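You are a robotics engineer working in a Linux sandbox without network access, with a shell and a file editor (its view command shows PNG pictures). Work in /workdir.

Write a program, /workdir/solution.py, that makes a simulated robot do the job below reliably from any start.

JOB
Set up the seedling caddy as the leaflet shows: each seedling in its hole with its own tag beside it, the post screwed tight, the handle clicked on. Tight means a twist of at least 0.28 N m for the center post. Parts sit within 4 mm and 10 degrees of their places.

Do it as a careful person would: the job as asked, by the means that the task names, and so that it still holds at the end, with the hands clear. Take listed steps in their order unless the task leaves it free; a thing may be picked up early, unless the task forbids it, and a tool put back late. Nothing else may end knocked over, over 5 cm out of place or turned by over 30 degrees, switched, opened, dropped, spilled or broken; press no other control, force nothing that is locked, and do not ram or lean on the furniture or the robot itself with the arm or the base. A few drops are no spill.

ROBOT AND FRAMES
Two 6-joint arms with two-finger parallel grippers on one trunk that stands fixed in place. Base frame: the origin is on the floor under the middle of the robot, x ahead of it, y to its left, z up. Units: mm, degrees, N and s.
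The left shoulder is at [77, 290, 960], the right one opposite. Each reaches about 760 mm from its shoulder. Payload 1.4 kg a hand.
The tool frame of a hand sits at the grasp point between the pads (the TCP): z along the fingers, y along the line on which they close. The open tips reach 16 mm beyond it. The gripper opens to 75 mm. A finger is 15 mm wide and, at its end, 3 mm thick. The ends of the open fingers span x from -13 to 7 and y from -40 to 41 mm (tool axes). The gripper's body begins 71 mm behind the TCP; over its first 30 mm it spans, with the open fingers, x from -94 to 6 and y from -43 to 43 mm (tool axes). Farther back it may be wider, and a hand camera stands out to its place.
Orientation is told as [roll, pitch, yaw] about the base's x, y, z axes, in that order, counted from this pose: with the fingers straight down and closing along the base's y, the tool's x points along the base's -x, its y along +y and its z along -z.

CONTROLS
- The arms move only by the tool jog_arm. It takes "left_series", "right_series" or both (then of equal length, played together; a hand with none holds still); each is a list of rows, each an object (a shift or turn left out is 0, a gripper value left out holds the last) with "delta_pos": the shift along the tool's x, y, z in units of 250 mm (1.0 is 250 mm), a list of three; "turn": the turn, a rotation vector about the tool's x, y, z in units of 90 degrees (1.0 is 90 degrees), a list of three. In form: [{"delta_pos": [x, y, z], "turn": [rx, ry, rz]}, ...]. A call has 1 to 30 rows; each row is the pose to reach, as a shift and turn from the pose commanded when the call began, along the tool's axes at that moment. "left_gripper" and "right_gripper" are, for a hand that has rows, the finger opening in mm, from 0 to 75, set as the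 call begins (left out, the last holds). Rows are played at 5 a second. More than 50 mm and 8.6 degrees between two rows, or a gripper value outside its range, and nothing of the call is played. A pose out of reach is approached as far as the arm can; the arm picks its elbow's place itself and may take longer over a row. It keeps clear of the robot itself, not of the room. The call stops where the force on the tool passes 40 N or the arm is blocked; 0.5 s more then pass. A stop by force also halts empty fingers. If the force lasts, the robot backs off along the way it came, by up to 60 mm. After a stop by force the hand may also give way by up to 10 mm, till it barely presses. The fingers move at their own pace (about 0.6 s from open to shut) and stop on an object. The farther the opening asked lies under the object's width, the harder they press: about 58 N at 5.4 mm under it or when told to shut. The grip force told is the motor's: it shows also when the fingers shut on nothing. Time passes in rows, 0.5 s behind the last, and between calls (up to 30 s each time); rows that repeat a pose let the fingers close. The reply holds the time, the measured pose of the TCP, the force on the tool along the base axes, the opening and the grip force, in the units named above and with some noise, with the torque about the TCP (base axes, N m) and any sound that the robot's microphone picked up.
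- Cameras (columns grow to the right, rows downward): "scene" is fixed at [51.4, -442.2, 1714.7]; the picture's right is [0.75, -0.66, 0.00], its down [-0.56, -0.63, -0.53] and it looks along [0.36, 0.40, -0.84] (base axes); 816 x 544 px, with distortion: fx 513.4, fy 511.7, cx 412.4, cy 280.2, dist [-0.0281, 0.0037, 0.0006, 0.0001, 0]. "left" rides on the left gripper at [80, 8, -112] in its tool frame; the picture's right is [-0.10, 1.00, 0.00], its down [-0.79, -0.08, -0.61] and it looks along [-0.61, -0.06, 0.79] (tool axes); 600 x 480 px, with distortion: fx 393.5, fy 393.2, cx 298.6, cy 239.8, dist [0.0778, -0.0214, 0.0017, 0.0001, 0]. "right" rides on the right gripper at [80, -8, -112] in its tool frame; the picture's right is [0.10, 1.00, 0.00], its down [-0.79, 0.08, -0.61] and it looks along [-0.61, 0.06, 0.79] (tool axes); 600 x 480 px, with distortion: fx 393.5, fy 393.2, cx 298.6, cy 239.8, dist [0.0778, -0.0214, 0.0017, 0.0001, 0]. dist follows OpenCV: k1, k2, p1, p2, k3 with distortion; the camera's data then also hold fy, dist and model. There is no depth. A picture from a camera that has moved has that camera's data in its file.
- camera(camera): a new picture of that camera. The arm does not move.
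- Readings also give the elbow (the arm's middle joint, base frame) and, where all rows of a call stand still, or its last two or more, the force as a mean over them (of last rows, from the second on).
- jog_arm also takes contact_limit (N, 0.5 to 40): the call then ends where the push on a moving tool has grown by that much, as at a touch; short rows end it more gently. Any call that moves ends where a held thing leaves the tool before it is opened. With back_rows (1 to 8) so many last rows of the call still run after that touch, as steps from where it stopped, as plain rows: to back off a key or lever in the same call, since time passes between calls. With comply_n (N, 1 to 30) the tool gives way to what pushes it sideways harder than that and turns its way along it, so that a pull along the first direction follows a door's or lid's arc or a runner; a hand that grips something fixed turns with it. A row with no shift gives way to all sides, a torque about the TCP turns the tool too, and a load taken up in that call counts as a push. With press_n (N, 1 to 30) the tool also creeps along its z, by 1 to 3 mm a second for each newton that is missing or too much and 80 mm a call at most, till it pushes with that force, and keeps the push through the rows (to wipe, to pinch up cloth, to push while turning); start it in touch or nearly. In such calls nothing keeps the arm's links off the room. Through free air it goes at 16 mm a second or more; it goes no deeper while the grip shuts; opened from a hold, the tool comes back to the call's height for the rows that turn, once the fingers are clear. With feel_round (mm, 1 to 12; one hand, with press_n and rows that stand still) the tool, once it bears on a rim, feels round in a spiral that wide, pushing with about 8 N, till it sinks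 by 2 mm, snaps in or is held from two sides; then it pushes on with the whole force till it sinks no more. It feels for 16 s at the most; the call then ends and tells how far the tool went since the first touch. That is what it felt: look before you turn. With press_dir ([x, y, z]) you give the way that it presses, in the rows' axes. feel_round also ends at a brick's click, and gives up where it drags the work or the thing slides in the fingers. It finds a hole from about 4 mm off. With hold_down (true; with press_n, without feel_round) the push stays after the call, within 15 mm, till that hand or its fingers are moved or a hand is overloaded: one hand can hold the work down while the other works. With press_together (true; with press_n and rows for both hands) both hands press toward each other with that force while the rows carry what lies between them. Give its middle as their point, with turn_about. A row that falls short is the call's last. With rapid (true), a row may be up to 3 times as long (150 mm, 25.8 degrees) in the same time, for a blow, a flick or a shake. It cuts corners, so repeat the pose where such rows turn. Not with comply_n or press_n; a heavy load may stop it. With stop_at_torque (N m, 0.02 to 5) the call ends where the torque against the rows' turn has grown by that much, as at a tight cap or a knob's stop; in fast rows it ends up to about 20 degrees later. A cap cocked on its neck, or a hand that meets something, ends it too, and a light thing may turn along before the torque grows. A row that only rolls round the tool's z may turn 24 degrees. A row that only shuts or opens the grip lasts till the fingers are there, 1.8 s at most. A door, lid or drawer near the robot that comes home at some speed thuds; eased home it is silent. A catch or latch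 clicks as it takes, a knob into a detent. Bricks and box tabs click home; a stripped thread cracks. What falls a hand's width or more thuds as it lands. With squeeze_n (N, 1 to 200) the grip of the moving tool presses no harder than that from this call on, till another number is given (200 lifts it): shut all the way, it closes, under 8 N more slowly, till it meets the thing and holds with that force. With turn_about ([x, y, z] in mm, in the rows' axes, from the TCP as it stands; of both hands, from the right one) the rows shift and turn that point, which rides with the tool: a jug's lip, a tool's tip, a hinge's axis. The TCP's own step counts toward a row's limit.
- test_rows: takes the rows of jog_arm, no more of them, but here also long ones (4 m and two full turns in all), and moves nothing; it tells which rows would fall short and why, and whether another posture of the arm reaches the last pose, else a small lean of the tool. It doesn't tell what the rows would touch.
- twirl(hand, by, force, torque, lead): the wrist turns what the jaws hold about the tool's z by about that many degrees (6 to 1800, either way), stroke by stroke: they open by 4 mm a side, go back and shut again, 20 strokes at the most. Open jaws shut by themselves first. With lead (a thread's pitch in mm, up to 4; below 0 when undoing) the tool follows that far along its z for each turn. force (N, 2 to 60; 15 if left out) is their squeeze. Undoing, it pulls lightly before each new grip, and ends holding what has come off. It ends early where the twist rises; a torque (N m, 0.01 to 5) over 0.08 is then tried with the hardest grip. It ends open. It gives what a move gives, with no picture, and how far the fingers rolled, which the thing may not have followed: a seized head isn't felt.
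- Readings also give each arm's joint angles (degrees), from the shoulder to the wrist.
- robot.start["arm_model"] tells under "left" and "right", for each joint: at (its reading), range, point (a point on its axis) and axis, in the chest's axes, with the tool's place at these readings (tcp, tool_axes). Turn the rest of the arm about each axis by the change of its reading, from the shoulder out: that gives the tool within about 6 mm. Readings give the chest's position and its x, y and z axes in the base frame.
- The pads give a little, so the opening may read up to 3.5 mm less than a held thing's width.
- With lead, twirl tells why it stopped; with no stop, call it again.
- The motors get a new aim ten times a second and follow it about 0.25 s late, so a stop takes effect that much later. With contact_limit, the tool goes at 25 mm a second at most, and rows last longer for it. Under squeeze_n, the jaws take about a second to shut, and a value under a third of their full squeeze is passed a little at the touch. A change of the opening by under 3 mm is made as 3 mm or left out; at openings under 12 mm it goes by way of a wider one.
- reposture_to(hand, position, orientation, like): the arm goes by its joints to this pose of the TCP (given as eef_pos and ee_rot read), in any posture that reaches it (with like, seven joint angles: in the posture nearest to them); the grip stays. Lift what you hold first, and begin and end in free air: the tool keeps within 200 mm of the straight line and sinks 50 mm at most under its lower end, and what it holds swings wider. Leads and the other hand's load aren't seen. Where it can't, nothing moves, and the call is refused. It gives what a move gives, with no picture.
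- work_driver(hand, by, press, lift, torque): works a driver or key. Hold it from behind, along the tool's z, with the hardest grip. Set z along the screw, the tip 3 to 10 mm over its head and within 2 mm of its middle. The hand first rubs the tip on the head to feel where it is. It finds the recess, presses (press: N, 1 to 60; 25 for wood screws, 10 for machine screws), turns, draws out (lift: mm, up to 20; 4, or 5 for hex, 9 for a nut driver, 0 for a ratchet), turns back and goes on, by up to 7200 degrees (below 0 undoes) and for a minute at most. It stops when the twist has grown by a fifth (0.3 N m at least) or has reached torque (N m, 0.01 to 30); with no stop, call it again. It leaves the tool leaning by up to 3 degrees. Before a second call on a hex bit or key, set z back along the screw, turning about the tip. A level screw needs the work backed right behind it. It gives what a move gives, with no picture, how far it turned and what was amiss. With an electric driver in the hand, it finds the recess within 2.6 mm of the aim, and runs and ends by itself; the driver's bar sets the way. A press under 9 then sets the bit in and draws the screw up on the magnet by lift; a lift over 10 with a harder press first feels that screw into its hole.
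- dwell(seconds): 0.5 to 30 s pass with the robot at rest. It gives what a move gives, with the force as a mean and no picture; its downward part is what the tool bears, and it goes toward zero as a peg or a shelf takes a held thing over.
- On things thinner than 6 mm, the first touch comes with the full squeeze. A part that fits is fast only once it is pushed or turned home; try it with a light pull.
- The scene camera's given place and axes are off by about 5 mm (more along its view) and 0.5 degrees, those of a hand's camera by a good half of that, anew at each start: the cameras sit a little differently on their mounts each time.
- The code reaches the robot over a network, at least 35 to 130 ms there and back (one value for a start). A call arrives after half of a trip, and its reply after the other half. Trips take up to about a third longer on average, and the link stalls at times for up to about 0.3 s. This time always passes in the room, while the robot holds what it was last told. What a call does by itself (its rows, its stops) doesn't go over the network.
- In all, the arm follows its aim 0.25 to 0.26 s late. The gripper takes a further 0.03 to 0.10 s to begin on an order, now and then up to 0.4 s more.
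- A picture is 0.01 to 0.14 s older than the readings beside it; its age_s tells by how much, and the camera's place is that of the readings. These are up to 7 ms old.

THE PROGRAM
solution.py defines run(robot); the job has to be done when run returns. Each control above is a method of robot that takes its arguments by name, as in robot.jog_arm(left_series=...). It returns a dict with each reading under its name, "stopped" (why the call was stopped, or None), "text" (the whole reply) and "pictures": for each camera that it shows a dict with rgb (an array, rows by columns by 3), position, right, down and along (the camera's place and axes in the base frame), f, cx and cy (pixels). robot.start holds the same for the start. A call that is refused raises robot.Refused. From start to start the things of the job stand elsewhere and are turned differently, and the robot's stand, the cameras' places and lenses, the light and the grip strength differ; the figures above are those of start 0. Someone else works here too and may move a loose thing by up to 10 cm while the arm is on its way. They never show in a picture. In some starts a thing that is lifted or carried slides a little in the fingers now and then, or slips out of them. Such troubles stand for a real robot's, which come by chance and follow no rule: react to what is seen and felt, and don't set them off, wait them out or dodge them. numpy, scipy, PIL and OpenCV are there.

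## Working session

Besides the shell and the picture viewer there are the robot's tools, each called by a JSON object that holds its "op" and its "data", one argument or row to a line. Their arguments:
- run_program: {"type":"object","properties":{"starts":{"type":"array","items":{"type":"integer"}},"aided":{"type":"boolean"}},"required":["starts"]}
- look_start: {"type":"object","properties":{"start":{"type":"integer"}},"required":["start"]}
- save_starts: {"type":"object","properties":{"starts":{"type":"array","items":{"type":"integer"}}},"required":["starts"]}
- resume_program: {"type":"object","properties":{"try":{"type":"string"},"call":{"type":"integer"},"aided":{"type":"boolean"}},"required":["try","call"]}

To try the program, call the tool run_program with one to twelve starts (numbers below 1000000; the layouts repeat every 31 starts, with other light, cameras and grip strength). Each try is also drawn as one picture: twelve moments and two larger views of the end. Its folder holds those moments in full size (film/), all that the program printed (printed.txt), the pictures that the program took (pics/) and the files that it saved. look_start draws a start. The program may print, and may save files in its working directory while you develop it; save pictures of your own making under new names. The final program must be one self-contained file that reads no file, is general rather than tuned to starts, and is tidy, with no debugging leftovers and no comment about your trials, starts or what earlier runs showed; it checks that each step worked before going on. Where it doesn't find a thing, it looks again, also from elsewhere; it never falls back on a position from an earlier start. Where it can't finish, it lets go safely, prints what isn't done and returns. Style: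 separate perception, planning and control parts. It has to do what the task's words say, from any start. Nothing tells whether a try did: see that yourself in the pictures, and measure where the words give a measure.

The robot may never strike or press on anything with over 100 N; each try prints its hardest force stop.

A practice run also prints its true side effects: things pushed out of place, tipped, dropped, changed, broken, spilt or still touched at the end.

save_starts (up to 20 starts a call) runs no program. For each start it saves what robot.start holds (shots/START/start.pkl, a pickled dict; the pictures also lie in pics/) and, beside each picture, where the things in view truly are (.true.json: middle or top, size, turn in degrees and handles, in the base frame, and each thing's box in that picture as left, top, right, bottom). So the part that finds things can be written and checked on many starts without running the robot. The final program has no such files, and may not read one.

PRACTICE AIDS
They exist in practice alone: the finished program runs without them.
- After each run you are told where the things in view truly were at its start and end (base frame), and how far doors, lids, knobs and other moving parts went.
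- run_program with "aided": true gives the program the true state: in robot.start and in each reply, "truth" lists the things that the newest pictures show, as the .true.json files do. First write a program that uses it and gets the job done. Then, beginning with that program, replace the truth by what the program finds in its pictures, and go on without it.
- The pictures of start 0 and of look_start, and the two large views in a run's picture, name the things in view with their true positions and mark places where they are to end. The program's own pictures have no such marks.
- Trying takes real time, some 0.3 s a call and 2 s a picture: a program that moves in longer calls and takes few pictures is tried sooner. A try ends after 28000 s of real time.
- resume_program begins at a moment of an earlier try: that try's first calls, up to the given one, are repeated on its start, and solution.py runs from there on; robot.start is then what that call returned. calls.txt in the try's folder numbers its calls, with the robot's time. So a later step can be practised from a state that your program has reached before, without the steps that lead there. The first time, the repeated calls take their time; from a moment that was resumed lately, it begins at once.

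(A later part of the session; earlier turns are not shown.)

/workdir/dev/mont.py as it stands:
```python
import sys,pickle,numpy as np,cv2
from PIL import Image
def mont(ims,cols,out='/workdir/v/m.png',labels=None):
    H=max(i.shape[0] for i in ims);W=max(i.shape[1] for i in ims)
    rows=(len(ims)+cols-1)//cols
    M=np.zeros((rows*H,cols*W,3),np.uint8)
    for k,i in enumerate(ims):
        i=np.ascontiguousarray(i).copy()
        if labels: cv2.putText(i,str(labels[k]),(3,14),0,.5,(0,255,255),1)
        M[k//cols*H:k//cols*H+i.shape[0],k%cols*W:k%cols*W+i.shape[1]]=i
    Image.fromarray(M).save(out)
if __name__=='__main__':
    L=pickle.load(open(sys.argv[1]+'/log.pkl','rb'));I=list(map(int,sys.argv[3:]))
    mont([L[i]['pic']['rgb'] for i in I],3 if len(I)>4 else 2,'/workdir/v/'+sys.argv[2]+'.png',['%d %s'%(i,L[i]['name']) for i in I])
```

```bash
cd /workdir; cat dev/src/50_*
```

```text
# ---------------------------------------------------------------------------------------------------
# Planning: where to look from, how to grasp, and which way to go
# ---------------------------------------------------------------------------------------------------

STANDOFF = 50.0
LIFT = 35.0
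NEVER = np.inf


class Obstacles:
    """Placed solids, for clearance tests."""

    def __init__(self, placed):
        self.planes, bounds = [], []
        for solid, frame in placed:
            normals, corners = solid.planes[:, :3] @ frame[:3, :3].T, carry(frame, solid.corners)
            self.planes.append((normals.T, solid.planes[:, 3] - normals @ frame[:3, 3] + 3 * solid.soft))
            bounds.append((corners.min(0), corners.max(0)))
        self.low, self.high = np.moveaxis(np.array(bounds), 1, 0)

    def clearance(self, frames, skin, enough=15.0):
        """For each pose of a skin of points, its distance from the nearest solid, up to what is enough."""
        points = carry(frames.reshape(-1, 4, 4), skin)
        least = np.full(len(points), enough)
        near = np.all((points.min(1)[:, None] < self.high + enough) & (points.max(1)[:, None] > self.low - enough), -1)
        for index in np.flatnonzero(near.any(0)):
            chosen = np.flatnonzero(near[:, index])
            close = np.all((points[chosen] > self.low[index] - enough) & (points[chosen] < self.high[index] + enough), -1)
            rows, columns = np.nonzero(close)
            normals, offsets = self.planes[index]
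            np.minimum.at(least, chosen[rows], (points[chosen[rows], columns] @ normals + offsets).max(1))
        return least.reshape(frames.shape[:-2])


def lines(frames, ways, distances):
    """Each pose shifted along its way by each of the distances."""
    return pose(np.asarray(ways)[..., None, :] * np.asarray(distances, float)[:, None]) @ frames[..., None, :, :]


def shortfall(values, least, ample):
    """A cost of 1 at the least value that will do, falling to 0 at an ample one."""
    return np.where(values < least, NEVER, (np.clip(ample - values, 0, None) / (ample - least)) ** 2)


def cheapest(bounds, extra_cost, patience=None):
    """The index and cost of the best choice, where extra costs are slow to get and never negative.

    With patience, only so many more choices are tried once one will do.
    """
    best, tried = (None, NEVER), 0
    for index in np.argsort(bounds):
        if bounds[index] >= best[1] or tried == patience:
            break
        tried += best[1] < NEVER
        best = min(best, (index, bounds[index] + extra_cost(index)), key=lambda pair: pair[1])
    return best


def subdivided(side, corners, shift, angle):
    """Joint angles along straight lines through the corners, in steps of the tool no longer than given."""
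    steps = [corners[:1]]
    for start, end in zip(corners, corners[1:]):
        tools = tool_at(side, np.linspace(start, end, 13))
        changes = change_between(tools[:-1], tools[1:])
        count = int(np.ceil(12 * max(length(changes[:, :3]).max() / shift, length(changes[:, 3:]).max() / angle)))
        steps.append(np.linspace(start, end, count + 1)[1:])
    return np.vstack(steps)


def off_centre(side, tools, point):
    """How far a point lies toward the border of the picture, which is at 1."""
    seen = carry(inverse(tools @ camera_mount(side)), point)
    across, down = np.degrees(np.arctan2(seen[..., 0], seen[..., 2])), np.degrees(np.arctan2(seen[..., 1], seen[..., 2]))
    return np.maximum(np.abs(across) / 35, np.abs(down + 6) / 24)


@dataclass(eq=False)
class Berth:
    """A place for a thing: its equally good poses in the caddy's frame, and the lift at which it comes free there."""
    shape: Shape
    poses: np.ndarray
    depth: float = 0.0
    kind: str = None

    @classmethod
    def upright(cls, shape, place, depth, kind=None):
        return cls(shape, pose(place, rot(Z, np.arange(0, 360, shape.period or 15.0))), depth, kind)

    @property
    def name(self):
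        return f"{self.kind} {self.shape.name}" if self.kind else self.shape.name

    def miss(self, caddy, frame):
        """How far a pose is from the berth: across and in height (mm), and in angle."""
        changes = change_between(self.poses, inverse(caddy) @ frame)
        angle = length(changes[:, 3:]).min() if self.shape.period else angle_between(caddy[:3, 2], frame[:3, 2])
        return length(changes[0, :2]), abs(changes[0, 2]), angle

    def holds(self, caddy, thing):
        return not thing.held and thing.kind == self.kind and np.all(np.less(self.miss(caddy, thing.frame), (5, 3, 8)))


POST_SEAT, THREAD, SNAP = PLATE_SEAT + HUB_TOP, 5.5, 1.5
PLATE_BERTH = Berth.upright(PLATE, PLATE_SEAT * Z, STUD_TIP - PLATE_SEAT + 4)
CUP_BERTHS = [Berth.upright(CUP, (*at, TRAY_FLOOR), PLATE_SEAT - TRAY_FLOOR, kind) for at, kind in LEAFLET.items()]
TAG_BERTHS = [Berth.upright(TAG, (*at, PLATE_SEAT), SOCKET_TOP, kind) for at, kind in SOCKETS.items()]
POST_LOOSE, POST_BERTH = (Berth.upright(POST, (POST_SEAT + rise) * Z, STUD_TIP - POST_SEAT - rise) for rise in (THREAD, 0))
HANDLE_LOOSE, HANDLE_BERTH = (Berth.upright(HANDLE, (POST_SEAT + POST_SHOULDER + rise) * Z, POST_TOP - POST_SHOULDER - rise)
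                              for rise in (SNAP, 0))
HANDLE_ANY_WAY = Berth(HANDLE, HANDLE_LOOSE.poses[0] @ pose(axes=rot(Z, np.arange(0, 360, 10.0))), HANDLE_LOOSE.depth)


@dataclass
class Transfer:
    """One carry: the arm, the tool in the thing's frame, where it ends, and the open hand's way at each end."""
    side: int
    grasp: np.ndarray
    berth: Berth
    goal: np.ndarray
    way_in: np.ndarray
    way_out: np.ndarray
    cost: float


class Station:
    """Rates the tool poses at which one arm takes a thing up or sets it down."""
    WAYS = np.array([0.0, 0.5, 1.0])
    GRAZE = 9.0

    def __init__(self, planner, side, thing):
        self.planner, self.side, self.shape = planner, side, thing.shape
        self.obstacles = Obstacles([(solid, shifted(frame, -self.GRAZE * Z) if solid in BENCH.solids[:2] else frame)
                                    for solid, frame in planner.world.solids(without=[thing])])
        self.open_hand = hand_skin(side, self.shape.opening)
        self.extremes = self.open_hand[ConvexHull(self.open_hand).vertices]
        self.known = {}

    def bound(self, frames, grasps):
        """For each pose of the thing and each grasp, the cost that follows from the floor and the arm's posture."""
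        tools = frames[..., None, :, :] @ grasps
        floors = carry(frames, self.shape.corners)[..., 2].min(-1, keepdims=True)
        costs = (angle_between(tools[..., :3, 2], -Z) / 50) ** 2
        heights = tools[..., 2, :3] @ self.extremes.T + tools[..., 2, 3:] - np.minimum(floors, BOARD_TOP)[..., None]
        costs += 2 * shortfall((heights + 9 * (self.extremes[:, 2] > 0)).min(-1), 6, 12)
        usable = costs < NEVER
        costs[usable] += 3 * shortfall(self.planner.room(self.side, lines(tools[usable], Z, (0, LIFT))).min(-1), 3, 20)
        return costs

    def rate(self, frame, grasp):
        """The cost of how tight it is there, and the best way for the open hand to come or go."""
        tool = frame @ grasp
        key = np.round(tool[:3] * (30, 30, 30, 1)).astype(int).tobytes()
            self.known[key] = self.examine(frame, tool)

    def examine(self, frame, tool):
        if self.obstacles.clearance(tool, self.open_hand, 2.0) < 1.5:
            return NEVER, Z
        ways = unit(np.outer(self.WAYS, Z) - np.outer(1 - self.WAYS, tool[:3, 2]))
        stops = lines(tool, ways, (0, 8, 18, 32, STANDOFF))
        gaps = self.obstacles.clearance(stops, self.open_hand, 12.0)
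        own = Obstacles([(solid, frame) for solid in self.shape.solids]).clearance(stops, self.open_hand, 4.0)
        costs = 4 * shortfall(gaps.min(1), 1.5, 9) + shortfall(gaps[:, -1], 4, 12) + shortfall(own.min(1), 1, 4)
        costs += shortfall(self.planner.room(self.side, stops).min(1), 2, 8)
        costs += 2 * np.clip(off_centre(self.side, stops[:, -1], carry(frame, self.shape.centre)) - 0.5, 0, 1) ** 2
        rise = self.obstacles.clearance(lines(tool, Z, (15, LIFT)), hand_skin(self.side, self.shape.width), 8.0)
        return costs.min() + 2 * shortfall(rise.min(), 1.5, 8), ways[costs.argmin()]


class Errand:
    """Plans how one thing gets to a berth: in one carry, or with stopovers at which it is grasped anew."""
    REGRASP, MOST_CARRIES = 3.0, 3

    def __init__(self, planner, thing, berth, holder=None):
        self.world, self.thing, self.berth = planner.world, thing, berth
        self.stations = [Station(planner, side, thing) for side in SIDES.values()]
        self.grasps = np.vstack([inverse(thing.in_tool)[None], thing.shape.grasps]) if thing.held else thing.shape.grasps
        self.holds = list(itertools.product(self.stations, self.grasps))
        self.holder = holder

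    def plan(self):
        """The first carry, with the cost of the whole errand; None if there is no way."""
        direct = self.search([], NEVER)
        if self.thing.settled or direct and direct.cost < self.REGRASP + 2:
            return direct
        return self.search(self.stopovers(), direct.cost if direct else NEVER) or direct

    def search(self, stopovers, limit):
        """Takes the cheapest chain by the bounds and looks at it closely, till one bears the close look."""
        ends = [(None, None)] + [(berth, goal) for berth in (self.berth, *stopovers) for goal in berth.poses]
        frames = np.array([self.thing.frame] + [self.world.caddy @ goal for _, goal in ends[1:]])
        costs = np.hstack([station.bound(frames, self.grasps) for station in self.stations])
        ways = {}
        if self.thing.held:
            present = 0 if self.holder == self.stations[0].side else len(self.grasps)
            costs[0] = np.where(np.arange(len(self.holds)) == present, 0, NEVER)
            ways[0, present] = Z
        while True:
            cost, chain = self.cheapest_chain(costs)
            if cost >= limit:
                return None
            if all(link in ways for link in chain):
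                (station, grasp), end = self.holds[chain[0][1]], ends[chain[1][0]]
                return Transfer(station.side, grasp, *end, ways[chain[0]], ways[chain[1]], cost)
            for place, hold in set(chain) - set(ways):
                station, grasp = self.holds[hold]
                extra, ways[place, hold] = station.rate(frames[place], grasp)
                costs[place, hold] += extra

    def cheapest_chain(self, costs):
        """The cost and the pairs of place and hold, from row 0 of the table to one of the berth's rows."""
        first_stop = 1 + len(self.berth.poses)
        waiting = np.where(np.arange(len(costs)) < first_stop, 0.0, NEVER)
        waiting[0], stages = NEVER, []
        for _ in range(self.MOST_CARRIES if first_stop < len(costs) else 1):
            open_rows = np.flatnonzero(waiting < NEVER)
            totals = costs[open_rows] + waiting[open_rows, None]
            onward = costs + totals.min(0)
            stages.append((onward.argmin(1), open_rows[totals.argmin(0)]))
            waiting[first_stop:] = onward[first_stop:].min(1) + self.REGRASP
        place, chain = 0, []
        for holds, places in reversed(stages):
            if not 0 < place < first_stop:
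                chain += [(place, holds[place]), (places[holds[place]], holds[place])]
                place = chain[-1][0]
        return onward[0].min(), chain

    def stopovers(self):
        """Free holes and sockets, and free places on the board."""
        shape, bench, caddy = self.thing.shape, self.world.bench, self.world.caddy
        obstacles = self.stations[0].obstacles
        free = [Berth(shape, other.poses[::1 if shape.period else 6], other.depth) for other in CUP_BERTHS + TAG_BERTHS
                if other.shape is shape and other is not self.berth
                and all(other.miss(caddy, thing.frame)[0] > 30 or thing.held for thing in self.world.all(shape))]
        free += [HANDLE_ANY_WAY] * (shape is HANDLE)
        x, y = grid(np.arange(-150, 91, 60), np.arange(-360, 361, 60))
        places = np.column_stack([x, y, 0 * x])
        spots, standing = carry(bench, places)[:, None, :2], obstacles.high[:, 2] > BOARD_TOP + 2
        gaps = length(spots - np.clip(spots, obstacles.low[standing, :2], obstacles.high[standing, :2])).min(1)
        places = places[(gaps > shape.radius + 15) & (x > shape.radius - 195)]
        return free + [Berth(shape, inverse(caddy) @ bench @ shifted(shape.resting(rest.tilt, np.arange(0, 360, 30.0)), place))
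                       for place in places[::1 + len(places) // 14] for rest in shape.rests if rest.steady]


class Planner:
    MARGIN = 22.0
    RAISING = np.array([0, -1, 0, 1, 0, 0])
    SIGHT = rot(Y, -24) @ Z
    SWEEP_STEP, SWEEP_STEPS = 6.0, 27

    def __init__(self, world):
        self.world, self.calibration = world, world.calibration

    def room(self, side, tools):
        return room_left(self.calibration.readings_for(side, tools))

    def tools(self, side, joints):
        return self.calibration.tool(Stance(side, joints, joints, 0))

    def park(self, side):
        return joints_for(side, pose((258, 473 * side, 1000), hand_axes(40 * side, 10)))

    def route(self, side, start, end, skin, without=()):
        """Corners of a clear way between two sets of joint readings, raised as little as will do."""
        obstacles = Obstacles(self.world.solids(without))
        at_ends = obstacles.clearance(self.tools(side, np.array([start, end])), skin, self.MARGIN)
        best = (-NEVER, None)
        for rises in sorted(itertools.product((0, 4, 9, 15, 23, 33), repeat=2), key=sum):
            raised = np.array([start, end]) + np.outer(rises, self.RAISING)
            corners = np.array([start, *np.clip(raised, np.minimum(raised, LOWEST + 3), np.maximum([start, end], HIGHEST - 3)), end])
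            tools = self.tools(side, subdivided(side, corners, 14, 4))
            run = np.concatenate([[0], np.cumsum(length(np.diff(tools[:, :3, 3], axis=0)))])
            needed = np.minimum(self.MARGIN, np.minimum(at_ends[0] + run / 4, at_ends[1] + (run[-1] - run) / 4) - 2)
            gaps = obstacles.clearance(tools, skin, self.MARGIN)
            if np.all(gaps >= needed):
                return corners
            best = max(best, ((gaps - np.minimum(needed, 8)).min(), corners), key=lambda pair: pair[0])
        if best[0] < 0:
            raise Trouble("the hand has no clear way")
        return best[1]

    def lookout(self, side, target, distance, earlier, floor, without, toward):
        """A tool pose from which the camera sees a point, unlike the earlier camera places; None if there is none."""
        axes = hand_axes(*grid(np.arange(-180, 180, 15), np.arange(-30, 61, 7.5)))
        eyes = target - distance * axes @ self.SIGHT
        tools = pose(eyes - axes @ camera_mount(side)[:3, 3], axes)
        costs = 2 * shortfall(self.room(side, tools), 4, 25) + (angle_between(eyes - target, toward) / 35) ** 2
        costs += np.where(tools[:, 2, 3] < floor, NEVER, 0)
        for eye in earlier:
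            costs += 2 * shortfall(angle_between(eyes - target, eye - target), -1, 35)
        placed = self.world.solids(without)
        obstacles, skin = Obstacles(self.world.solids()), hand_skin(side, 75)

        def hindrance(index):
            hidden = blocked(eyes[index], target + 12 * np.array([X, -X, Y, -Y, Z]), placed).mean()
            return 3 * hidden + shortfall(obstacles.clearance(tools[index], skin, 35.0), 20, 35)

        index, cost = cheapest(costs, hindrance)
        return tools[index] if cost < NEVER else None

    def escape(self, side, tool, skin, without):
        """The tool pose to which a hand gets away most freely."""
        ways = unit(np.outer(Station.WAYS, Z) - np.outer(1 - Station.WAYS, tool[:3, 2]))
        stops = lines(tool, ways, (10, 25, STANDOFF))
        merits = Obstacles(self.world.solids(without)).clearance(stops, skin, 8.0).sum(1) + Station.WAYS
        return stops[np.argmax(merits + 5 * np.minimum(self.room(side, stops).min(1) - 2, 0)), -1]

    def free_shift(self, shift):
        """As much of a shift of the caddy as the things round it allow."""
        base, shares = self.world.base, np.linspace(0, 1, 11)
        outline = crease(rounded(98, 122, 12, 3 - PLATE_SEAT), 8)[:, :3]
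        skin = np.vstack([outline + rise * Z for rise in (0, 13, 26)])
        gaps = Obstacles(self.world.solids(self.world.riders())).clearance(lines(base.frame, shift, shares), skin, 2.5)
        return shift * shares[np.cumprod(gaps >= min(gaps[0], 2.0)).sum() - 1]

    def sweep(self, post):
        """The arm and the longest clockwise run of tool poses round an upright post's origin."""
        choices = []
        for side, tilt in itertools.product(SIDES.values(), range(0, 51, 10)):
            station = Station(self, side, post)
            grasps = grips(hand_axes(np.arange(720, 0, -self.SWEEP_STEP), tilt), POST_GRIP * Z, 6)
            tools = shifted(grasps, post.frame[:3, 3])
            free = self.room(side, tools) > 8
            free[free] = station.obstacles.clearance(tools[free], station.open_hand, 8.0) > 5 if free.any() else False
            run = max(np.split(grasps, np.flatnonzero(~free)), key=len)[1:]
            spare = max(0, len(run) - self.SWEEP_STEPS)
            choices.append((len(run) - spare - tilt / 8, side, run[spare // 2:][:self.SWEEP_STEPS]))
        _, side, run = max(choices, key=lambda choice: choice[0])
        if len(run) < 6:
            raise Trouble("no hand can turn the post")
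        return side, run

    def push(self, point, without):
        """The arm and the tool pose with which the shut fingers best push down on a point."""
        azimuths, tilts = grid(np.arange(0, 360, 10), np.arange(0, 61, 5))
        axes = hand_axes(azimuths, tilts)
        tools = grips(axes, point - np.minimum(tilts / 5, 6)[:, None] * axes[:, :, 0], 0)
        obstacles, choices = Obstacles(self.world.solids(without)), []
        for side in SIDES.values():
            costs = (tilts / 40) ** 2
            costs += 2 * shortfall(self.room(side, lines(tools, Z, (0, LIFT))).min(1), 3, 20)
            skin = hand_skin(side, 0)
            index, cost = cheapest(costs, lambda index: shortfall(obstacles.clearance(tools[index], skin, 20.0), 8, 20))
            choices.append((cost, side, index))
        cost, side, index = min(choices, key=lambda choice: choice[0])
        if cost == NEVER:
            raise Trouble("no hand can push there")
        return side, tools[index]
```

```bash
cd /workdir; cat dev/src/60_*
```

```text
# ---------------------------------------------------------------------------------------------------
# Control: the joints are springs with friction, so commands lead the wanted readings and shake them loose
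# ---------------------------------------------------------------------------------------------------

class Arm:
    FRICTION = np.array([0.25, 1.0, 0.6, 0.8, 0.45, 0.45])
    STIFFNESS = np.radians([80, 75, 80, 14, 13, 13])
    DITHER = np.array([0.3, 1.3, -0.9, 1.1, 0.6, 0.7])
    ROWS = 30

    def __init__(self, robot, hand, calibration):
        self.robot, self.hand, self.side, self.calibration = robot, hand, SIDES[hand], calibration
        self.reply = robot.start
        self.command, self.command_known = self.read, False
        self.droop = np.zeros(6)
        self.sounds = ""

    def reading(self, name):
        return self.reply[f"{self.hand}_{name}"]

    @property
    def read(self):
        axes = Rotation.from_euler("xyz", self.reading("ee_rot"), degrees=True).as_matrix() @ FINGERS_DOWN
        return joints_for(self.side, pose(self.reading("eef_pos"), axes))

    @property
    def opening(self):
        return self.reading("grip_width")

    @property
    def tool(self):
        return self.calibration.tool(Stance(self.side, self.read, self.command, self.opening))

    def readings_for(self, tools):
        return np.clip(self.calibration.readings_for(self.side, tools), LOWEST - 3, HIGHEST)

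    def take_picture(self):
        picture = self.robot.camera(camera=self.hand)["pictures"][self.hand]
        axes = Rotation.from_matrix(np.column_stack([picture[name] for name in ("right", "down", "along")])).as_matrix()
        read = joints_for(self.side, pose(picture["position"], axes) @ inverse(camera_mount(self.side)))
        command = np.clip(self.command, read - 2 * self.FRICTION, read + 2 * self.FRICTION)
        return View(picture), Stance(self.side, read, command, self.opening)

    def reset_command(self):
        """Commands the present pose outright. Rows count from the command, which is unknown after a stop."""
        self.command = self.read
        self.reply = self.robot.reposture_to(hand=self.hand, position=self.reading("eef_pos"), orientation=self.reading("ee_rot"),
                                             like=self.reading("joint angles"))
        self.command_known = True

    def play(self, commands, opening=None, **options):
        """Plays joint commands as rows."""
        commands = np.clip(commands, LOWEST - 6, HIGHEST + 1)
        if opening is not None:
            options[f"{self.hand}_gripper"] = float(np.clip(opening, 0, 75))
        for first in range(0, len(commands), self.ROWS):
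            chunk = commands[first:first + self.ROWS]
            steps = inverse(tool_at(self.side, self.command)) @ tool_at(self.side, chunk)
            options[f"{self.hand}_series"] = [{"delta_pos": (step[:3, 3] / 250).tolist(), "turn": (turn_of(step) / 90).tolist()}
                                              for step in steps]
            self.reply, self.command = self.robot.jog_arm(**options), chunk[-1]
            self.sounds += self.reply.get("heard") or ""
            if self.reply["stopped"]:
                self.command, self.command_known = self.read, "now the measured one" in self.reply["stopped"]
                if "torque grew" in self.reply["stopped"]:
                    return
                raise Trouble(f"the {self.hand} arm stopped: {self.reply['stopped']}")

    def follow(self, legs, extra=0.0, **options):
        """Passes through runs of joint readings, leading each joint by its friction and pausing between the runs."""
        commands = [self.command[None]]
        for leg in legs:
            if len(leg) > 1:
                lead = self.FRICTION * np.tanh(np.gradient(leg, axis=0) * (len(leg) - 1) / 0.5)
                commands += [leg + self.droop + extra + 0.9 * lead]
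        commands += [commands[-1][-1:]]
        self.play(self.playable(np.vstack(commands))[1:], **options)

    def playable(self, commands):
        """The commands, with more of them where a row would be too long."""
        pieces = [subdivided(self.side, pair, 45, 7.5)[1:] for pair in np.stack([commands[:-1], commands[1:]], 1)]
        return np.vstack([commands[:1], *(piece if len(piece) else end[None] for piece, end in zip(pieces, commands[1:]))])

    def travel(self, corners):
        if not self.command_known:
            self.reset_command()
        self.follow([subdivided(self.side, pair, 32, 6) for pair in np.stack([corners[:-1], corners[1:]], 1)])

    def slide(self, *tools, step=7.0):
        """Moves the tool along straight lines."""
        legs = []
        for start, end in zip((self.tool, *tools), tools):
            change = change_between(start, end)
            count = int(np.ceil(max(length(change[:3]) / step, length(change[3:]) / 4)))
            legs.append(self.readings_for(nudged(start, np.linspace(0, 1, count + 1)[:, None] * change)))
        self.follow(legs)

    def shake(self, commands, strengths):
        """Plays each command with a swing of the dither, to and fro by turns."""
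        swings = np.outer(strengths * (-1) ** np.arange(len(strengths)), self.DITHER)
        self.play(self.playable(np.vstack([self.command, np.repeat(commands + swings, 2, 0)]))[1:])

    def settle(self, tool, tolerance=1.0, point=np.zeros(3), tries=3):
        """Brings a point that rides with the tool to its place, within the tolerance if it can."""
        wanted = self.readings_for(tool)
        for _ in range(tries):
            if length((carry(self.tool, point) - carry(tool, point)) * (1, 1, 0.5)) < tolerance:
                break
            self.shake(wanted + self.droop, np.linspace(1, 0.5, 6))
            self.droop = np.clip(self.droop + 0.3 * (wanted - self.read), -self.FRICTION / 2, self.FRICTION / 2)

    def effort(self, joints, point, push):
        """How far the joints must be commanded beyond their readings to push down on a point."""
        true = joints + self.calibration.joint_errors(self.side, joints)
        return joint_torques(self.side, true, point, -push * Z) / self.STIFFNESS

    def lean(self, command):
        """Eases the command over to another while the hand is held in place by what it touches."""
        steps = subdivided(self.side, np.array([self.command, command]), 12, 3)
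        self.play(np.vstack([steps[1:], command]))

    def relax(self):
        self.lean(self.read)

    def set_fingers(self, opening, squeeze=200.0):
        """Opens or shuts the fingers, and waits till they rest."""
        self.play(np.tile(self.command, (5, 1)), opening, squeeze_n=squeeze)
        for _ in range(6):
            before = self.opening
            if abs(before - opening) < 3:
                break
            self.play(np.tile(self.command, (3, 1)))
            if abs(self.opening - before) < 0.4:
                break


class Worker:
    """Looks, fetches and sets down, with one arm at a time."""

    def __init__(self, robot):
        self.world = World()
        self.planner = Planner(self.world)
        self.arms = {side: Arm(robot, hand, self.world.calibration) for hand, side in SIDES.items()}
        self.arm = self.arms[1]
        self.held = self.plan = self.source = None

    @property
    def skin(self):
        hand = hand_skin(self.arm.side, self.arm.opening)
        return np.vstack([hand, carry(self.held.in_tool, self.held.shape.skin)]) if self.held else hand

    def look(self):
        view, stance = self.arm.take_picture()
        Observer(self.world, view, stance).observe()
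        return view.eye

    def use(self, side):
        if side != self.arm.side:
            self.park()
            self.arm = self.arms[side]

    def park(self):
        self.travel(self.planner.park(self.arm.side))

    def travel(self, joints):
        self.arm.travel(self.planner.route(self.arm.side, self.arm.read, joints, self.skin, [self.held]))

    def go(self, tool, opening=None):
        """Travels to a tool pose. The fingers narrow before the way, or widen after it."""
        if opening is not None and opening < self.arm.opening - 3:
            self.arm.set_fingers(opening)
        self.travel(self.arm.readings_for(tool))
        if opening is not None and opening > self.arm.opening + 3:
            self.arm.set_fingers(opening)

    def view(self, target, distance, earlier, without=(), toward=Z):
        """Looks at a point from somewhere new, with the arm in use if that can."""
        floor = BOARD_TOP + 140 * any(map(self.world.lacks, STOCK))
        for side in (self.arm.side,) if self.held else (self.arm.side, -self.arm.side):
            tool = self.planner.lookout(side, target, distance, earlier, floor, [*without, self.held], toward)
            if tool is not None:
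                self.use(side)
                self.go(tool, None if self.held else 75)
                earlier.append(self.look())
                return

    def approach(self, thing, berth):
        """Brings the open hand before a thing and looks at it there, till the plan suits what is seen."""
        for _ in range(4):
            plan, planned = Errand(self.planner, thing, berth).plan(), inverse(self.world.bench) @ thing.frame
            if plan is None:
                raise Trouble(f"there is no way to bring the {thing.name} to its place")
            self.use(plan.side)
            self.go(shifted(thing.frame @ plan.grasp, STANDOFF * plan.way_in), thing.shape.opening)
            self.look()
            if not self.world.just_saw(thing) or thing.kind != berth.kind:
                thing.doubted = True
                raise Trouble(f"the {berth.name} is not where it was")
            change = change_between(self.world.bench @ planned, thing.frame)
            if length(change[:3]) < 6 and length(change[3:]) < 6:
                return plan
        raise Trouble(f"the {thing.name} is not seen in one place")

    def grips(self, shape):
        return 0.75 * shape.width < self.arm.opening < shape.width + 3

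    def grip(self, thing, berth):
        """Shuts the fingers on a thing in a way that suits its berth. Returns the plan."""
        plan = self.approach(thing, berth)
        arm, tool = self.arm, thing.frame @ plan.grasp
        arm.slide(tool)
        arm.settle(tool, 1.8)
        arm.set_fingers(0, thing.shape.squeeze)
        if not self.grips(thing.shape):
            thing.doubted = True
            raise Trouble(f"the fingers missed the {thing.name}")
        return plan

    def let_go(self, shape, way):
        self.arm.relax()
        self.arm.set_fingers(shape.opening)
        self.held = None
        self.world.touch_caddy(0.6)
        self.arm.slide(shifted(self.arm.tool, STANDOFF * way))
        self.look()

    def take(self, thing, berth):
        self.plan = self.grip(thing, berth)
        self.source = Berth(thing.shape, (inverse(self.world.caddy) @ thing.frame)[None], HOLDER_TOP * (thing.shape is TAG))
        tool = thing.frame @ self.plan.grasp
        off_aim = carry(inverse(self.arm.tool), tool[:3, 3]) * (1, 0, 1)
        thing.in_tool, thing.spread = shifted(inverse(self.plan.grasp), off_aim), spread_of((1.5, 0.5, 1.5), (1.5, 4, 1.5))
        self.held = thing
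        for arm in self.arms.values():
            arm.sounds = ""
        self.arm.slide(shifted(tool, LIFT * Z))
        self.look()

    def drag(self, thing, shift, rise):
        """Slides the caddy by one of its parts. Pulling up by some rise keeps it from tipping."""
        goal = inverse(self.world.caddy) @ shifted(thing.frame, shift)
        plan = self.grip(thing, Berth(thing.shape, goal[None]))
        arm, start = self.arm, self.arm.tool
        shift = (self.world.caddy @ goal - thing.frame)[:3, 3]
        arm.slide(shifted(start, rise * Z), shifted(start, shift + rise * Z), step=5)
        arm.settle(shifted(start, shift + rise * Z), 1.5)
        arm.slide(shifted(start, shift))
        self.world.move_caddy(pose((arm.tool - start)[:3, 3] * (1, 1, 0)))
        self.let_go(thing.shape, plan.way_out)

    def hover(self, height):
        """The tool pose that holds the thing so high over its goal."""
        return shifted(self.world.caddy @ self.plan.goal, height * Z) @ inverse(self.held.in_tool)

    def offset(self):
        """Where the held thing is, counted from its goal."""
        return (self.arm.tool @ self.held.in_tool - self.world.caddy @ self.plan.goal)[:3, 3]

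    def has_slid(self):
        change = change_between(self.plan.grasp, inverse(self.held.in_tool))
        return length(change[:3]) > 6 or length(change[3:]) > 6

    def carry_over(self, berth):
        """Brings the held thing over its goal, and plans anew if it has slid in the fingers."""
        for _ in range(4):
            if not self.grips(self.held.shape):
                raise Trouble(f"the {self.held.name} has slipped out")
            if self.plan is None or self.has_slid():
                self.plan = Errand(self.planner, self.held, berth, self.arm.side).plan()
                if self.plan is None:
                    raise Trouble(f"there is no way to set the {self.held.name} down")
            self.go(self.hover(self.plan.berth.depth + 20))
            self.look()
            if self.world.base.doubted:
                raise Trouble("the caddy is not where it was")
            if not self.has_slid() and length(self.offset()[:2]) < 25:
                return
        raise Trouble(f"the {self.held.name} keeps sliding")

    def enter(self):
        """Pecks round the mouth of a berth till the held thing goes in."""
        arm, depth, aim = self.arm, self.plan.berth.depth, np.zeros(3)
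        arm.slide(self.hover(depth + 5))
        arm.settle(self.hover(depth + 5), self.held.shape.leeway, self.held.in_tool[:3, 3], 2)
        for count in range(24):
            spot = 0.6 * np.sqrt(count) * rot(Z, 137.5 * count) @ X
            arm.slide(*(shifted(self.hover(depth + rise), spot + aim) for rise in ((5, -9) if count else (-9,))), step=4.5)
            print("     peck", spot[:2], aim[:2], self.offset() - depth * Z, arm.reading("contact_force"))
            if self.offset()[2] < depth - min(4.5, 0.55 * depth):
                return
            aim = np.clip(aim + 0.5 * (spot - self.offset()) * (1, 1, 0), -4, 4)
            if count % 6 == 5:
                self.world.touch_caddy(1)
                arm.slide(self.hover(depth + 12))
                self.look()
        raise Trouble(f"the {self.held.name} does not go in")

    def set_down(self, berth):
        self.carry_over(berth)
        arm, thing, plan = self.arm, self.held, self.plan
        if plan.berth.depth:
            self.enter()
        arm.slide(self.hover(-3))
        joints = arm.readings_for(self.hover(-3))
        arm.shake(joints + arm.effort(joints, carry(self.hover(0), thing.in_tool[:3, 3]), 1.5), np.linspace(1, 0.5, 4))
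        print("     down", self.offset(), arm.reading("contact_force"))
        self.world.put(thing, self.world.caddy @ plan.goal, spread_of((2, 2, 1.5), (2, 2, 3)))
        self.let_go(thing.shape, plan.way_out)

    def recover(self):
        """After a trouble: notes a lost thing, and gets the hand clear."""
        arm, thing = self.arm, self.held
        if not arm.command_known:
            arm.reset_command()
        arm.relax()
        if thing and thing.held and not self.grips(thing.shape):
            below = (*carry(arm.tool @ thing.in_tool, thing.shape.centre)[:2], BOARD_TOP)
            self.world.put(thing, shifted(thing.shape.resting(thing.shape.rests[0].tilt, 0.0), below), ASKEW)
        if not (thing and thing.held):
            self.held = None
            arm.set_fingers(max(arm.opening + 12, 30))
        if self.world.base:
            self.world.touch_caddy(2)
        self.withdraw([self.held])

    def withdraw(self, without):
        self.arm.slide(self.planner.escape(self.arm.side, self.arm.tool, self.skin, without))


class Fitter(Worker):
    """Also screws the post and presses the handle on."""
    TWIST_STOP, TWIST, TWIST_SQUEEZE, HOLD_DOWN, MOST_TURNS = 0.45, 0.55, 42.0, 9.0, 8
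    PUSHES = (12, 18, 24, 29, 34)

    def screw(self, post):
        """Turns the post stroke by stroke till it is tight."""
        side, grasps = self.planner.sweep(post)
        span = self.planner.SWEEP_STEP * (len(grasps) - 1)
        self.use(side)
        middle = shifted(grasps[len(grasps) // 2], post.frame[:3, 3])
        self.go(self.planner.escape(side, middle, hand_skin(side, POST.opening), [post]), POST.opening)
        self.look()
        self.arm.slide(self.post_axis(post) @ grasps[len(grasps) // 2])
        for _ in range(int(self.MOST_TURNS * 360 / span)):
            self.arm.follow([self.arc(self.post_axis(post), grasps[0], 0, 7)])
            self.look()
            tell(post, "stroke")
            tight = self.stroke(self.post_axis(post), grasps[0], span)
            self.world.touch_caddy(1.5)
            if tight:
                self.withdraw([post])
                self.look()
                return
        raise Trouble("the post does not get tight")

    def post_axis(self, post):
        if not self.world.just_saw(post):
            raise Trouble("the post is not seen on the stud")
        height = np.clip(carry(inverse(self.world.caddy), post.frame[:3, 3])[2], POST_SEAT, POST_SEAT + THREAD)
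        return pose(carry(self.world.caddy, height * Z))

    def swing(self, grasp):
        """How far the hand has come round, clockwise from a grasp."""
        return wrapped(heading(grasp[:3, 1]) - heading(self.arm.tool[:3, 1]) - 90) + 90

    def arc(self, axis, grasp, end, step):
        angles = np.linspace(self.swing(grasp), end, int(abs(end - self.swing(grasp)) / step) + 2)
        return self.arm.readings_for(axis @ pose(axes=rot(Z, -angles)) @ grasp)

    def stroke(self, axis, grasp, span):
        """Grips, turns and lets go. Returns whether the post is tight."""
        arm, tight = self.arm, False

        def twist(end, step, **options):
            """Turns while pushing down, which keeps the caddy from turning along. Returns the twist at the end."""
            joints = self.arc(axis, grasp, min(end, span), step)
            push = arm.effort(joints, carry(axis, POST_GRIP * Z), self.HOLD_DOWN)
            arm.follow([joints], push, **options)
            print("     twist", self.swing(grasp), arm.reading("torque"), arm.reading("contact_force"), arm.opening)
            return arm.reading("torque")[2]

        if length((arm.tool - axis @ grasp)[:3, 3]) > 6:
            arm.slide(axis @ grasp)
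        arm.settle(axis @ grasp, 2.0)
        arm.set_fingers(0, self.TWIST_SQUEEZE)
        if not self.grips(POST):
            raise Trouble("the fingers missed the post")
        for _ in range(30):
            if tight or self.swing(grasp) > span - 8:
                break
            felt = twist(self.swing(grasp) + 5, 2.5)
            tight = felt > self.TWIST
            if felt < self.TWIST / 2:
                twist(span, self.planner.SWEEP_STEP, stop_at_torque=self.TWIST_STOP)
        arm.relax()
        arm.set_fingers(POST.opening)
        return tight

    def press(self, handle):
        """Pushes on the handle with the shut fingertips, harder and harder till it clicks."""
        side, tool = self.planner.push(carry(handle.frame, HANDLE_TOP * Z), [handle])
        on_handle = inverse(pose(carry(handle.frame, HANDLE_TOP * Z))) @ tool
        self.use(side)
        arm = self.arm
        self.go(shifted(tool, LIFT * Z), 40)
        self.look()
        if not self.world.just_saw(handle):
            raise Trouble("the handle is not seen on the post")
        top = carry(self.world.caddy @ HANDLE_LOOSE.poses[0], HANDLE_TOP * Z)
        tool = shifted(on_handle, top)
        arm.set_fingers(0, 20)
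        arm.slide(shifted(tool, 4 * Z))
        arm.settle(shifted(tool, 4 * Z), 1.5, FINGERTIP * Z)
        joints = arm.readings_for(shifted(tool, -2 * Z))
        for push in self.PUSHES:
            arm.lean(joints + arm.effort(joints, top, push))
            print("     push", push, off(arm, tool, FINGERTIP * Z), arm.reading("contact_force"))
            if self.clicked:
                break
        arm.relax()
        self.world.touch_caddy(1.5)
        arm.slide(shifted(tool, LIFT * Z))
        arm.set_fingers(40)
        self.look()

    @property
    def clicked(self):
        return any(sound in arm.sounds for arm in self.arms.values() for sound in ("snap", "click"))
```

```bash
cd /workdir; cat dev/src/70_*; cat dev/t15.py; cat dev/ob.py; cat dev/ov.py
```

```text
# ---------------------------------------------------------------------------------------------------
# The job
# ---------------------------------------------------------------------------------------------------

class Job(Fitter):
    TRIES = 8
    FAR, PULL = 530.0, 45.0
    SPOTS = {1: ((30, 320), (-140, 270)), -1: ((50, -260), (70, -420), (-130, -230), (-130, -320))}
    HAUNTS = {TAG: ((-130, -230), (-130, -320)), CUP: ((50, -260), (70, -420), (60, -540), (-50, -330)),
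              PLATE: ((30, 320),), POST: ((-140, 270), (-60, 400)), HANDLE: ((-140, 270), (-200, 370), (-60, 450))}
    SLANTS = (Z - 0.7 * X, Z - 0.4 * X + 0.5 * Y, Z - 0.4 * X - 0.5 * Y, Z)

    def __init__(self, robot):
        super().__init__(robot)
        self.mishaps = (Trouble, robot.Refused)

    def survey(self):
        """Finds the tray, calibrates each arm on it, and looks over each arm's side of the bench."""
        for side in (-1, 1):
            self.arm = self.arms[side]
            self.park()
        for x, y in ((480, 80), (480, -80), (480, 240), (400, 80), (600, 80)):
            if not self.world.base:
                self.view(np.array([x, y, BOARD_TOP]), 430, [])
        if not self.world.base:
            raise Trouble("the tray is not in sight")
        for side in (1, -1):
            self.use(side)
            earlier = []
            for distance in (380, 300, 340, 290):
                self.view(carry(self.world.caddy, 30 * Z), distance, earlier, [self.world.base])
            for spot in self.SPOTS[side]:
                self.view(carry(self.world.bench, (*spot, 20)), 320, [], self.world.things, self.SLANTS[0])

    def unclear(self):
        return [thing for thing in self.world.things if thing.doubted or thing.shape.kind_colours and not thing.kind]

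    def tour(self):
        """Spots and slants for a search: first where the missing things are mostly kept, then all over the bench."""
        for slant in self.SLANTS[1:]:
            for shape, spots in self.HAUNTS.items():
                yield from ((spot, slant) for spot in spots if self.world.lacks(shape))
        for slant in self.SLANTS[::3]:
            for y in range(-540, 460, 165):
                yield from (((x, y), slant) for x in ((-160, 0, 130) if y % 2 else (130, 0, -160)))

    def take_stock(self):
        """Looks again till each thing is known: first where an unclear one was, then elsewhere."""
        world, eyes, tour = self.world, {}, self.tour()
        slants = collections.defaultdict(lambda: list(self.SLANTS))
        while self.unclear() or any(map(world.lacks, STOCK)):
            thing = next((thing for thing in self.unclear() if slants[thing]), None)
            if thing:
                distance = 230 if thing not in eyes and not thing.is_landmark else 330
                self.view(thing.middle, distance, eyes.setdefault(thing, []), [thing], slants[thing].pop(0))
                continue
            spot, slant = next(tour, (None, None))
            if spot is None:
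                missing = [shape.name for shape in STOCK if world.lacks(shape)] or ["kind of a seedling or tag"]
                raise Trouble(f"the {missing[0]} is not to be seen")
            self.view(carry(world.bench, (*spot, 20)), 340, [], world.things, slant)

    def choose(self, berth):
        """The thing for a berth: one that is on the caddy already, or else of twins the left one for the left berth."""
        world = self.world
        twins = [other for other in CUP_BERTHS + TAG_BERTHS if other.name == berth.name and other is not berth]
        things = [thing for thing in world.all(berth.shape)
                  if thing.kind == berth.kind and not any(twin.holds(world.caddy, thing) for twin in twins)]
        if not things:
            for thing in world.all(berth.shape):
                thing.votes *= thing.settled
            raise Trouble(f"no {berth.name} is left")
        leftward = np.sign(sum(berth.poses[0, 1, 3] - twin.poses[0, 1, 3] for twin in twins))
        return max(things, key=lambda thing: (berth.miss(world.caddy, thing.frame)[0] < 20,
                                              world.over_caddy(thing.middle), leftward * thing.middle[1]))

    def fill(self, berth):
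        """Carries the right thing, by stopovers if need be, till it is seen in the berth."""
        for _ in range(6):
            self.take_stock()
            if not self.held:
                thing = self.choose(berth)
                thing.settled = berth.holds(self.world.caddy, thing)
                if thing.settled:
                    return thing
                self.take(thing, berth)
            self.set_down(berth)
        raise Trouble(f"the {berth.name} does not sit in its place")

    def lay_plate(self):
        self.fill(PLATE_BERTH)
        self.world.cover()

    def draw_near(self):
        """Slides a far caddy nearer, so that the hand gets to the far sockets without touching the plants."""
        self.take_stock()
        if self.world.caddy[0, 3] > self.FAR:
            shift = self.planner.free_shift((self.world.bench - self.world.caddy)[:3, 3] * (1, 1, 0) - self.PULL * X)
            self.drag(self.world.base, shift, 0)

    def fit_post(self):
        self.take_stock()
        if not self.world.one(POST).settled:
            self.fill(POST_LOOSE)
        post = self.world.one(POST)
        self.screw(post)
        if not POST_BERTH.holds(self.world.caddy, post):
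            raise Trouble("the post is not down on the plate")

    def put_back(self):
        """Slides the caddy back to where it stood."""
        for _ in range(2):
            self.take_stock()
            shift = self.planner.free_shift((self.world.bench - self.world.caddy)[:3, 3] * (1, 1, 0))
            if length(shift) > 4:
                self.drag(self.world.one(POST), shift, 8)

    def fit_handle(self):
        self.press(self.fill(HANDLE_LOOSE))
        if not self.clicked:
            raise Trouble("the handle has not clicked")

    def inspect(self):
        """Looks at the caddy afresh, and mends what is out of place."""
        world, earlier = self.world, []
        for thing in world.all(CUP) + world.all(TAG):
            thing.doubted, thing.settled = True, False
        for slant in self.SLANTS[:3]:
            self.view(carry(world.caddy, 60 * Z), 300, earlier, world.things, slant)
        for berth in CUP_BERTHS + TAG_BERTHS:
            self.fill(berth)
        for berth in (POST_BERTH, HANDLE_BERTH):
            if not berth.holds(world.caddy, world.one(berth.shape)):
                raise Trouble(f"the {berth.name} does not sit in its place")

    def clear_hands(self):
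        if self.held:
            self.plan = None
            self.set_down(self.source)
        self.park()

    def persist(self, step):
        """Tries a step again after each trouble. Returns whether it got done."""
        for attempt in range(self.TRIES):
            try:
                if attempt:
                    self.recover()
                step()
                return True
            except self.mishaps as trouble:
                print(f"Trouble: {trouble}")
        return False

    def steps(self):
        """The steps in the leaflet's order, each with its name."""
        return [("find the parts", self.survey), ("lay the plate on the tray", self.lay_plate),
                ("bring the caddy within reach", self.draw_near),
                *((f"set a {berth.name}", functools.partial(self.fill, berth)) for berth in CUP_BERTHS + TAG_BERTHS),
                ("screw the post tight", self.fit_post), ("put the caddy where it stood", self.put_back),
                ("click the handle on", self.fit_handle), ("check the caddy", self.inspect)]

    def work(self):
        left = self.steps()
        while left and self.persist(left[0][1]):
            left.pop(0)
        if not self.persist(self.clear_hands):
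            left.append(("take the hand away", None))
        print("Not done: " + "; ".join(name for name, _ in left) if left else "The caddy is set up.")


def run(robot):
    Job(robot).work()
from ob import *
import sys
run=sys.argv[1]
for i in map(int,sys.argv[2:]):
    w,v,o=replay(run,i);c=w.calibration
    t=w.one(TRAY);p=w.one(PLATE)
    T=[x for x in DBG.truth if 'tray' in x['name'] or 'plate' in x['name']]
    print(i,'bench',w.bench[:3,3],'tray',t.frame[:3,3],'%.1f'%heading(t.frame[:3,0]),'sd',np.sqrt(np.diag(c.spread)[66:68]),'plate',p and p.frame[:3,3],[(x['name'][-5:],x['centre']) for x in T],'sh',c.part(o.stance.side,c.SHOULDER)[:3],'off',c.part(o.stance.side,c.OFFSET))
import glob,sys
exec(open('/workdir/dev/sol.py').read()+open('/workdir/dev/dbg.py').read().replace('Observer.observe=observe',''))
from mont import mont
def load(run,i):
    f=glob.glob('/workdir/runs/%s*/obs_%03d.pkl'%(run,i))[0]
    w,pic,st,truth=Up(open(f,'rb')).load();DBG.truth=truth;DBG.fits=[]
    return w,pic,st
def replay(run,i):
    w,pic,st=load(run,i);v=View(pic);o=Observer(w,v,st);o.observe();return w,v,o
def base_img(v):
    im=np.clip(v.rgb,0,255).astype(np.uint8).copy();im[~v.free]//=2;im[~v.free,2]+=40;return im
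def zoomfit(v,P,N,colour,size=700,z=None,reach=4,gain=1):
    u=v.pixels(P);lo=np.maximum(u.min(0)-12,0).astype(int);hi=np.minimum(u.max(0)+12,v.size).astype(int)
    z=z or min(8,size/max(hi-lo))
    im=cv2.resize(np.clip(v.rgb*gain,0,255).astype(np.uint8)[lo[1]:hi[1],lo[0]:hi[0]],None,fx=z,fy=z,interpolation=cv2.INTER_CUBIC)
    o,f=nearest_edges(v,u,N,np.full(len(u),float(reach)),colour)
    for a,n,oo,ff in zip(u,N,o,f):
        c=tuple(np.round((a-lo+.5)*z-.5).astype(int).tolist())
        cv2.circle(im,c,2,(0,255,255) if ff and abs(oo)<1.2 else (255,0,255) if ff else (255,0,0),-1)
        if ff: cv2.line(im,c,tuple(np.round((a+n*oo-lo+.5)*z-.5).astype(int).tolist()),(255,255,255),1)
    return im
def zoom(w,v,t,**k): return zoomfit(v,*edges_of(v,t.shape,t.frame,w.solids([t])),**k)
import sys,cv2
from mont import mont
d=sys.argv[1];I=list(map(int,sys.argv[2:]))
import glob
d=glob.glob('/workdir/runs/%s*'%d)[0]
ims=[cv2.imread('%s/ov_%03d.jpg'%(d,i))[...,::-1] for i in I]
if len(I)>1: ims=[cv2.resize(i,None,fx=.62 if len(I)<=4 else .45,fy=.62 if len(I)<=4 else .45,interpolation=cv2.INTER_AREA) for i in ims]
mont(ims,1 if len(I)==1 else 2 if len(I)<=4 else 3,labels=I)
```

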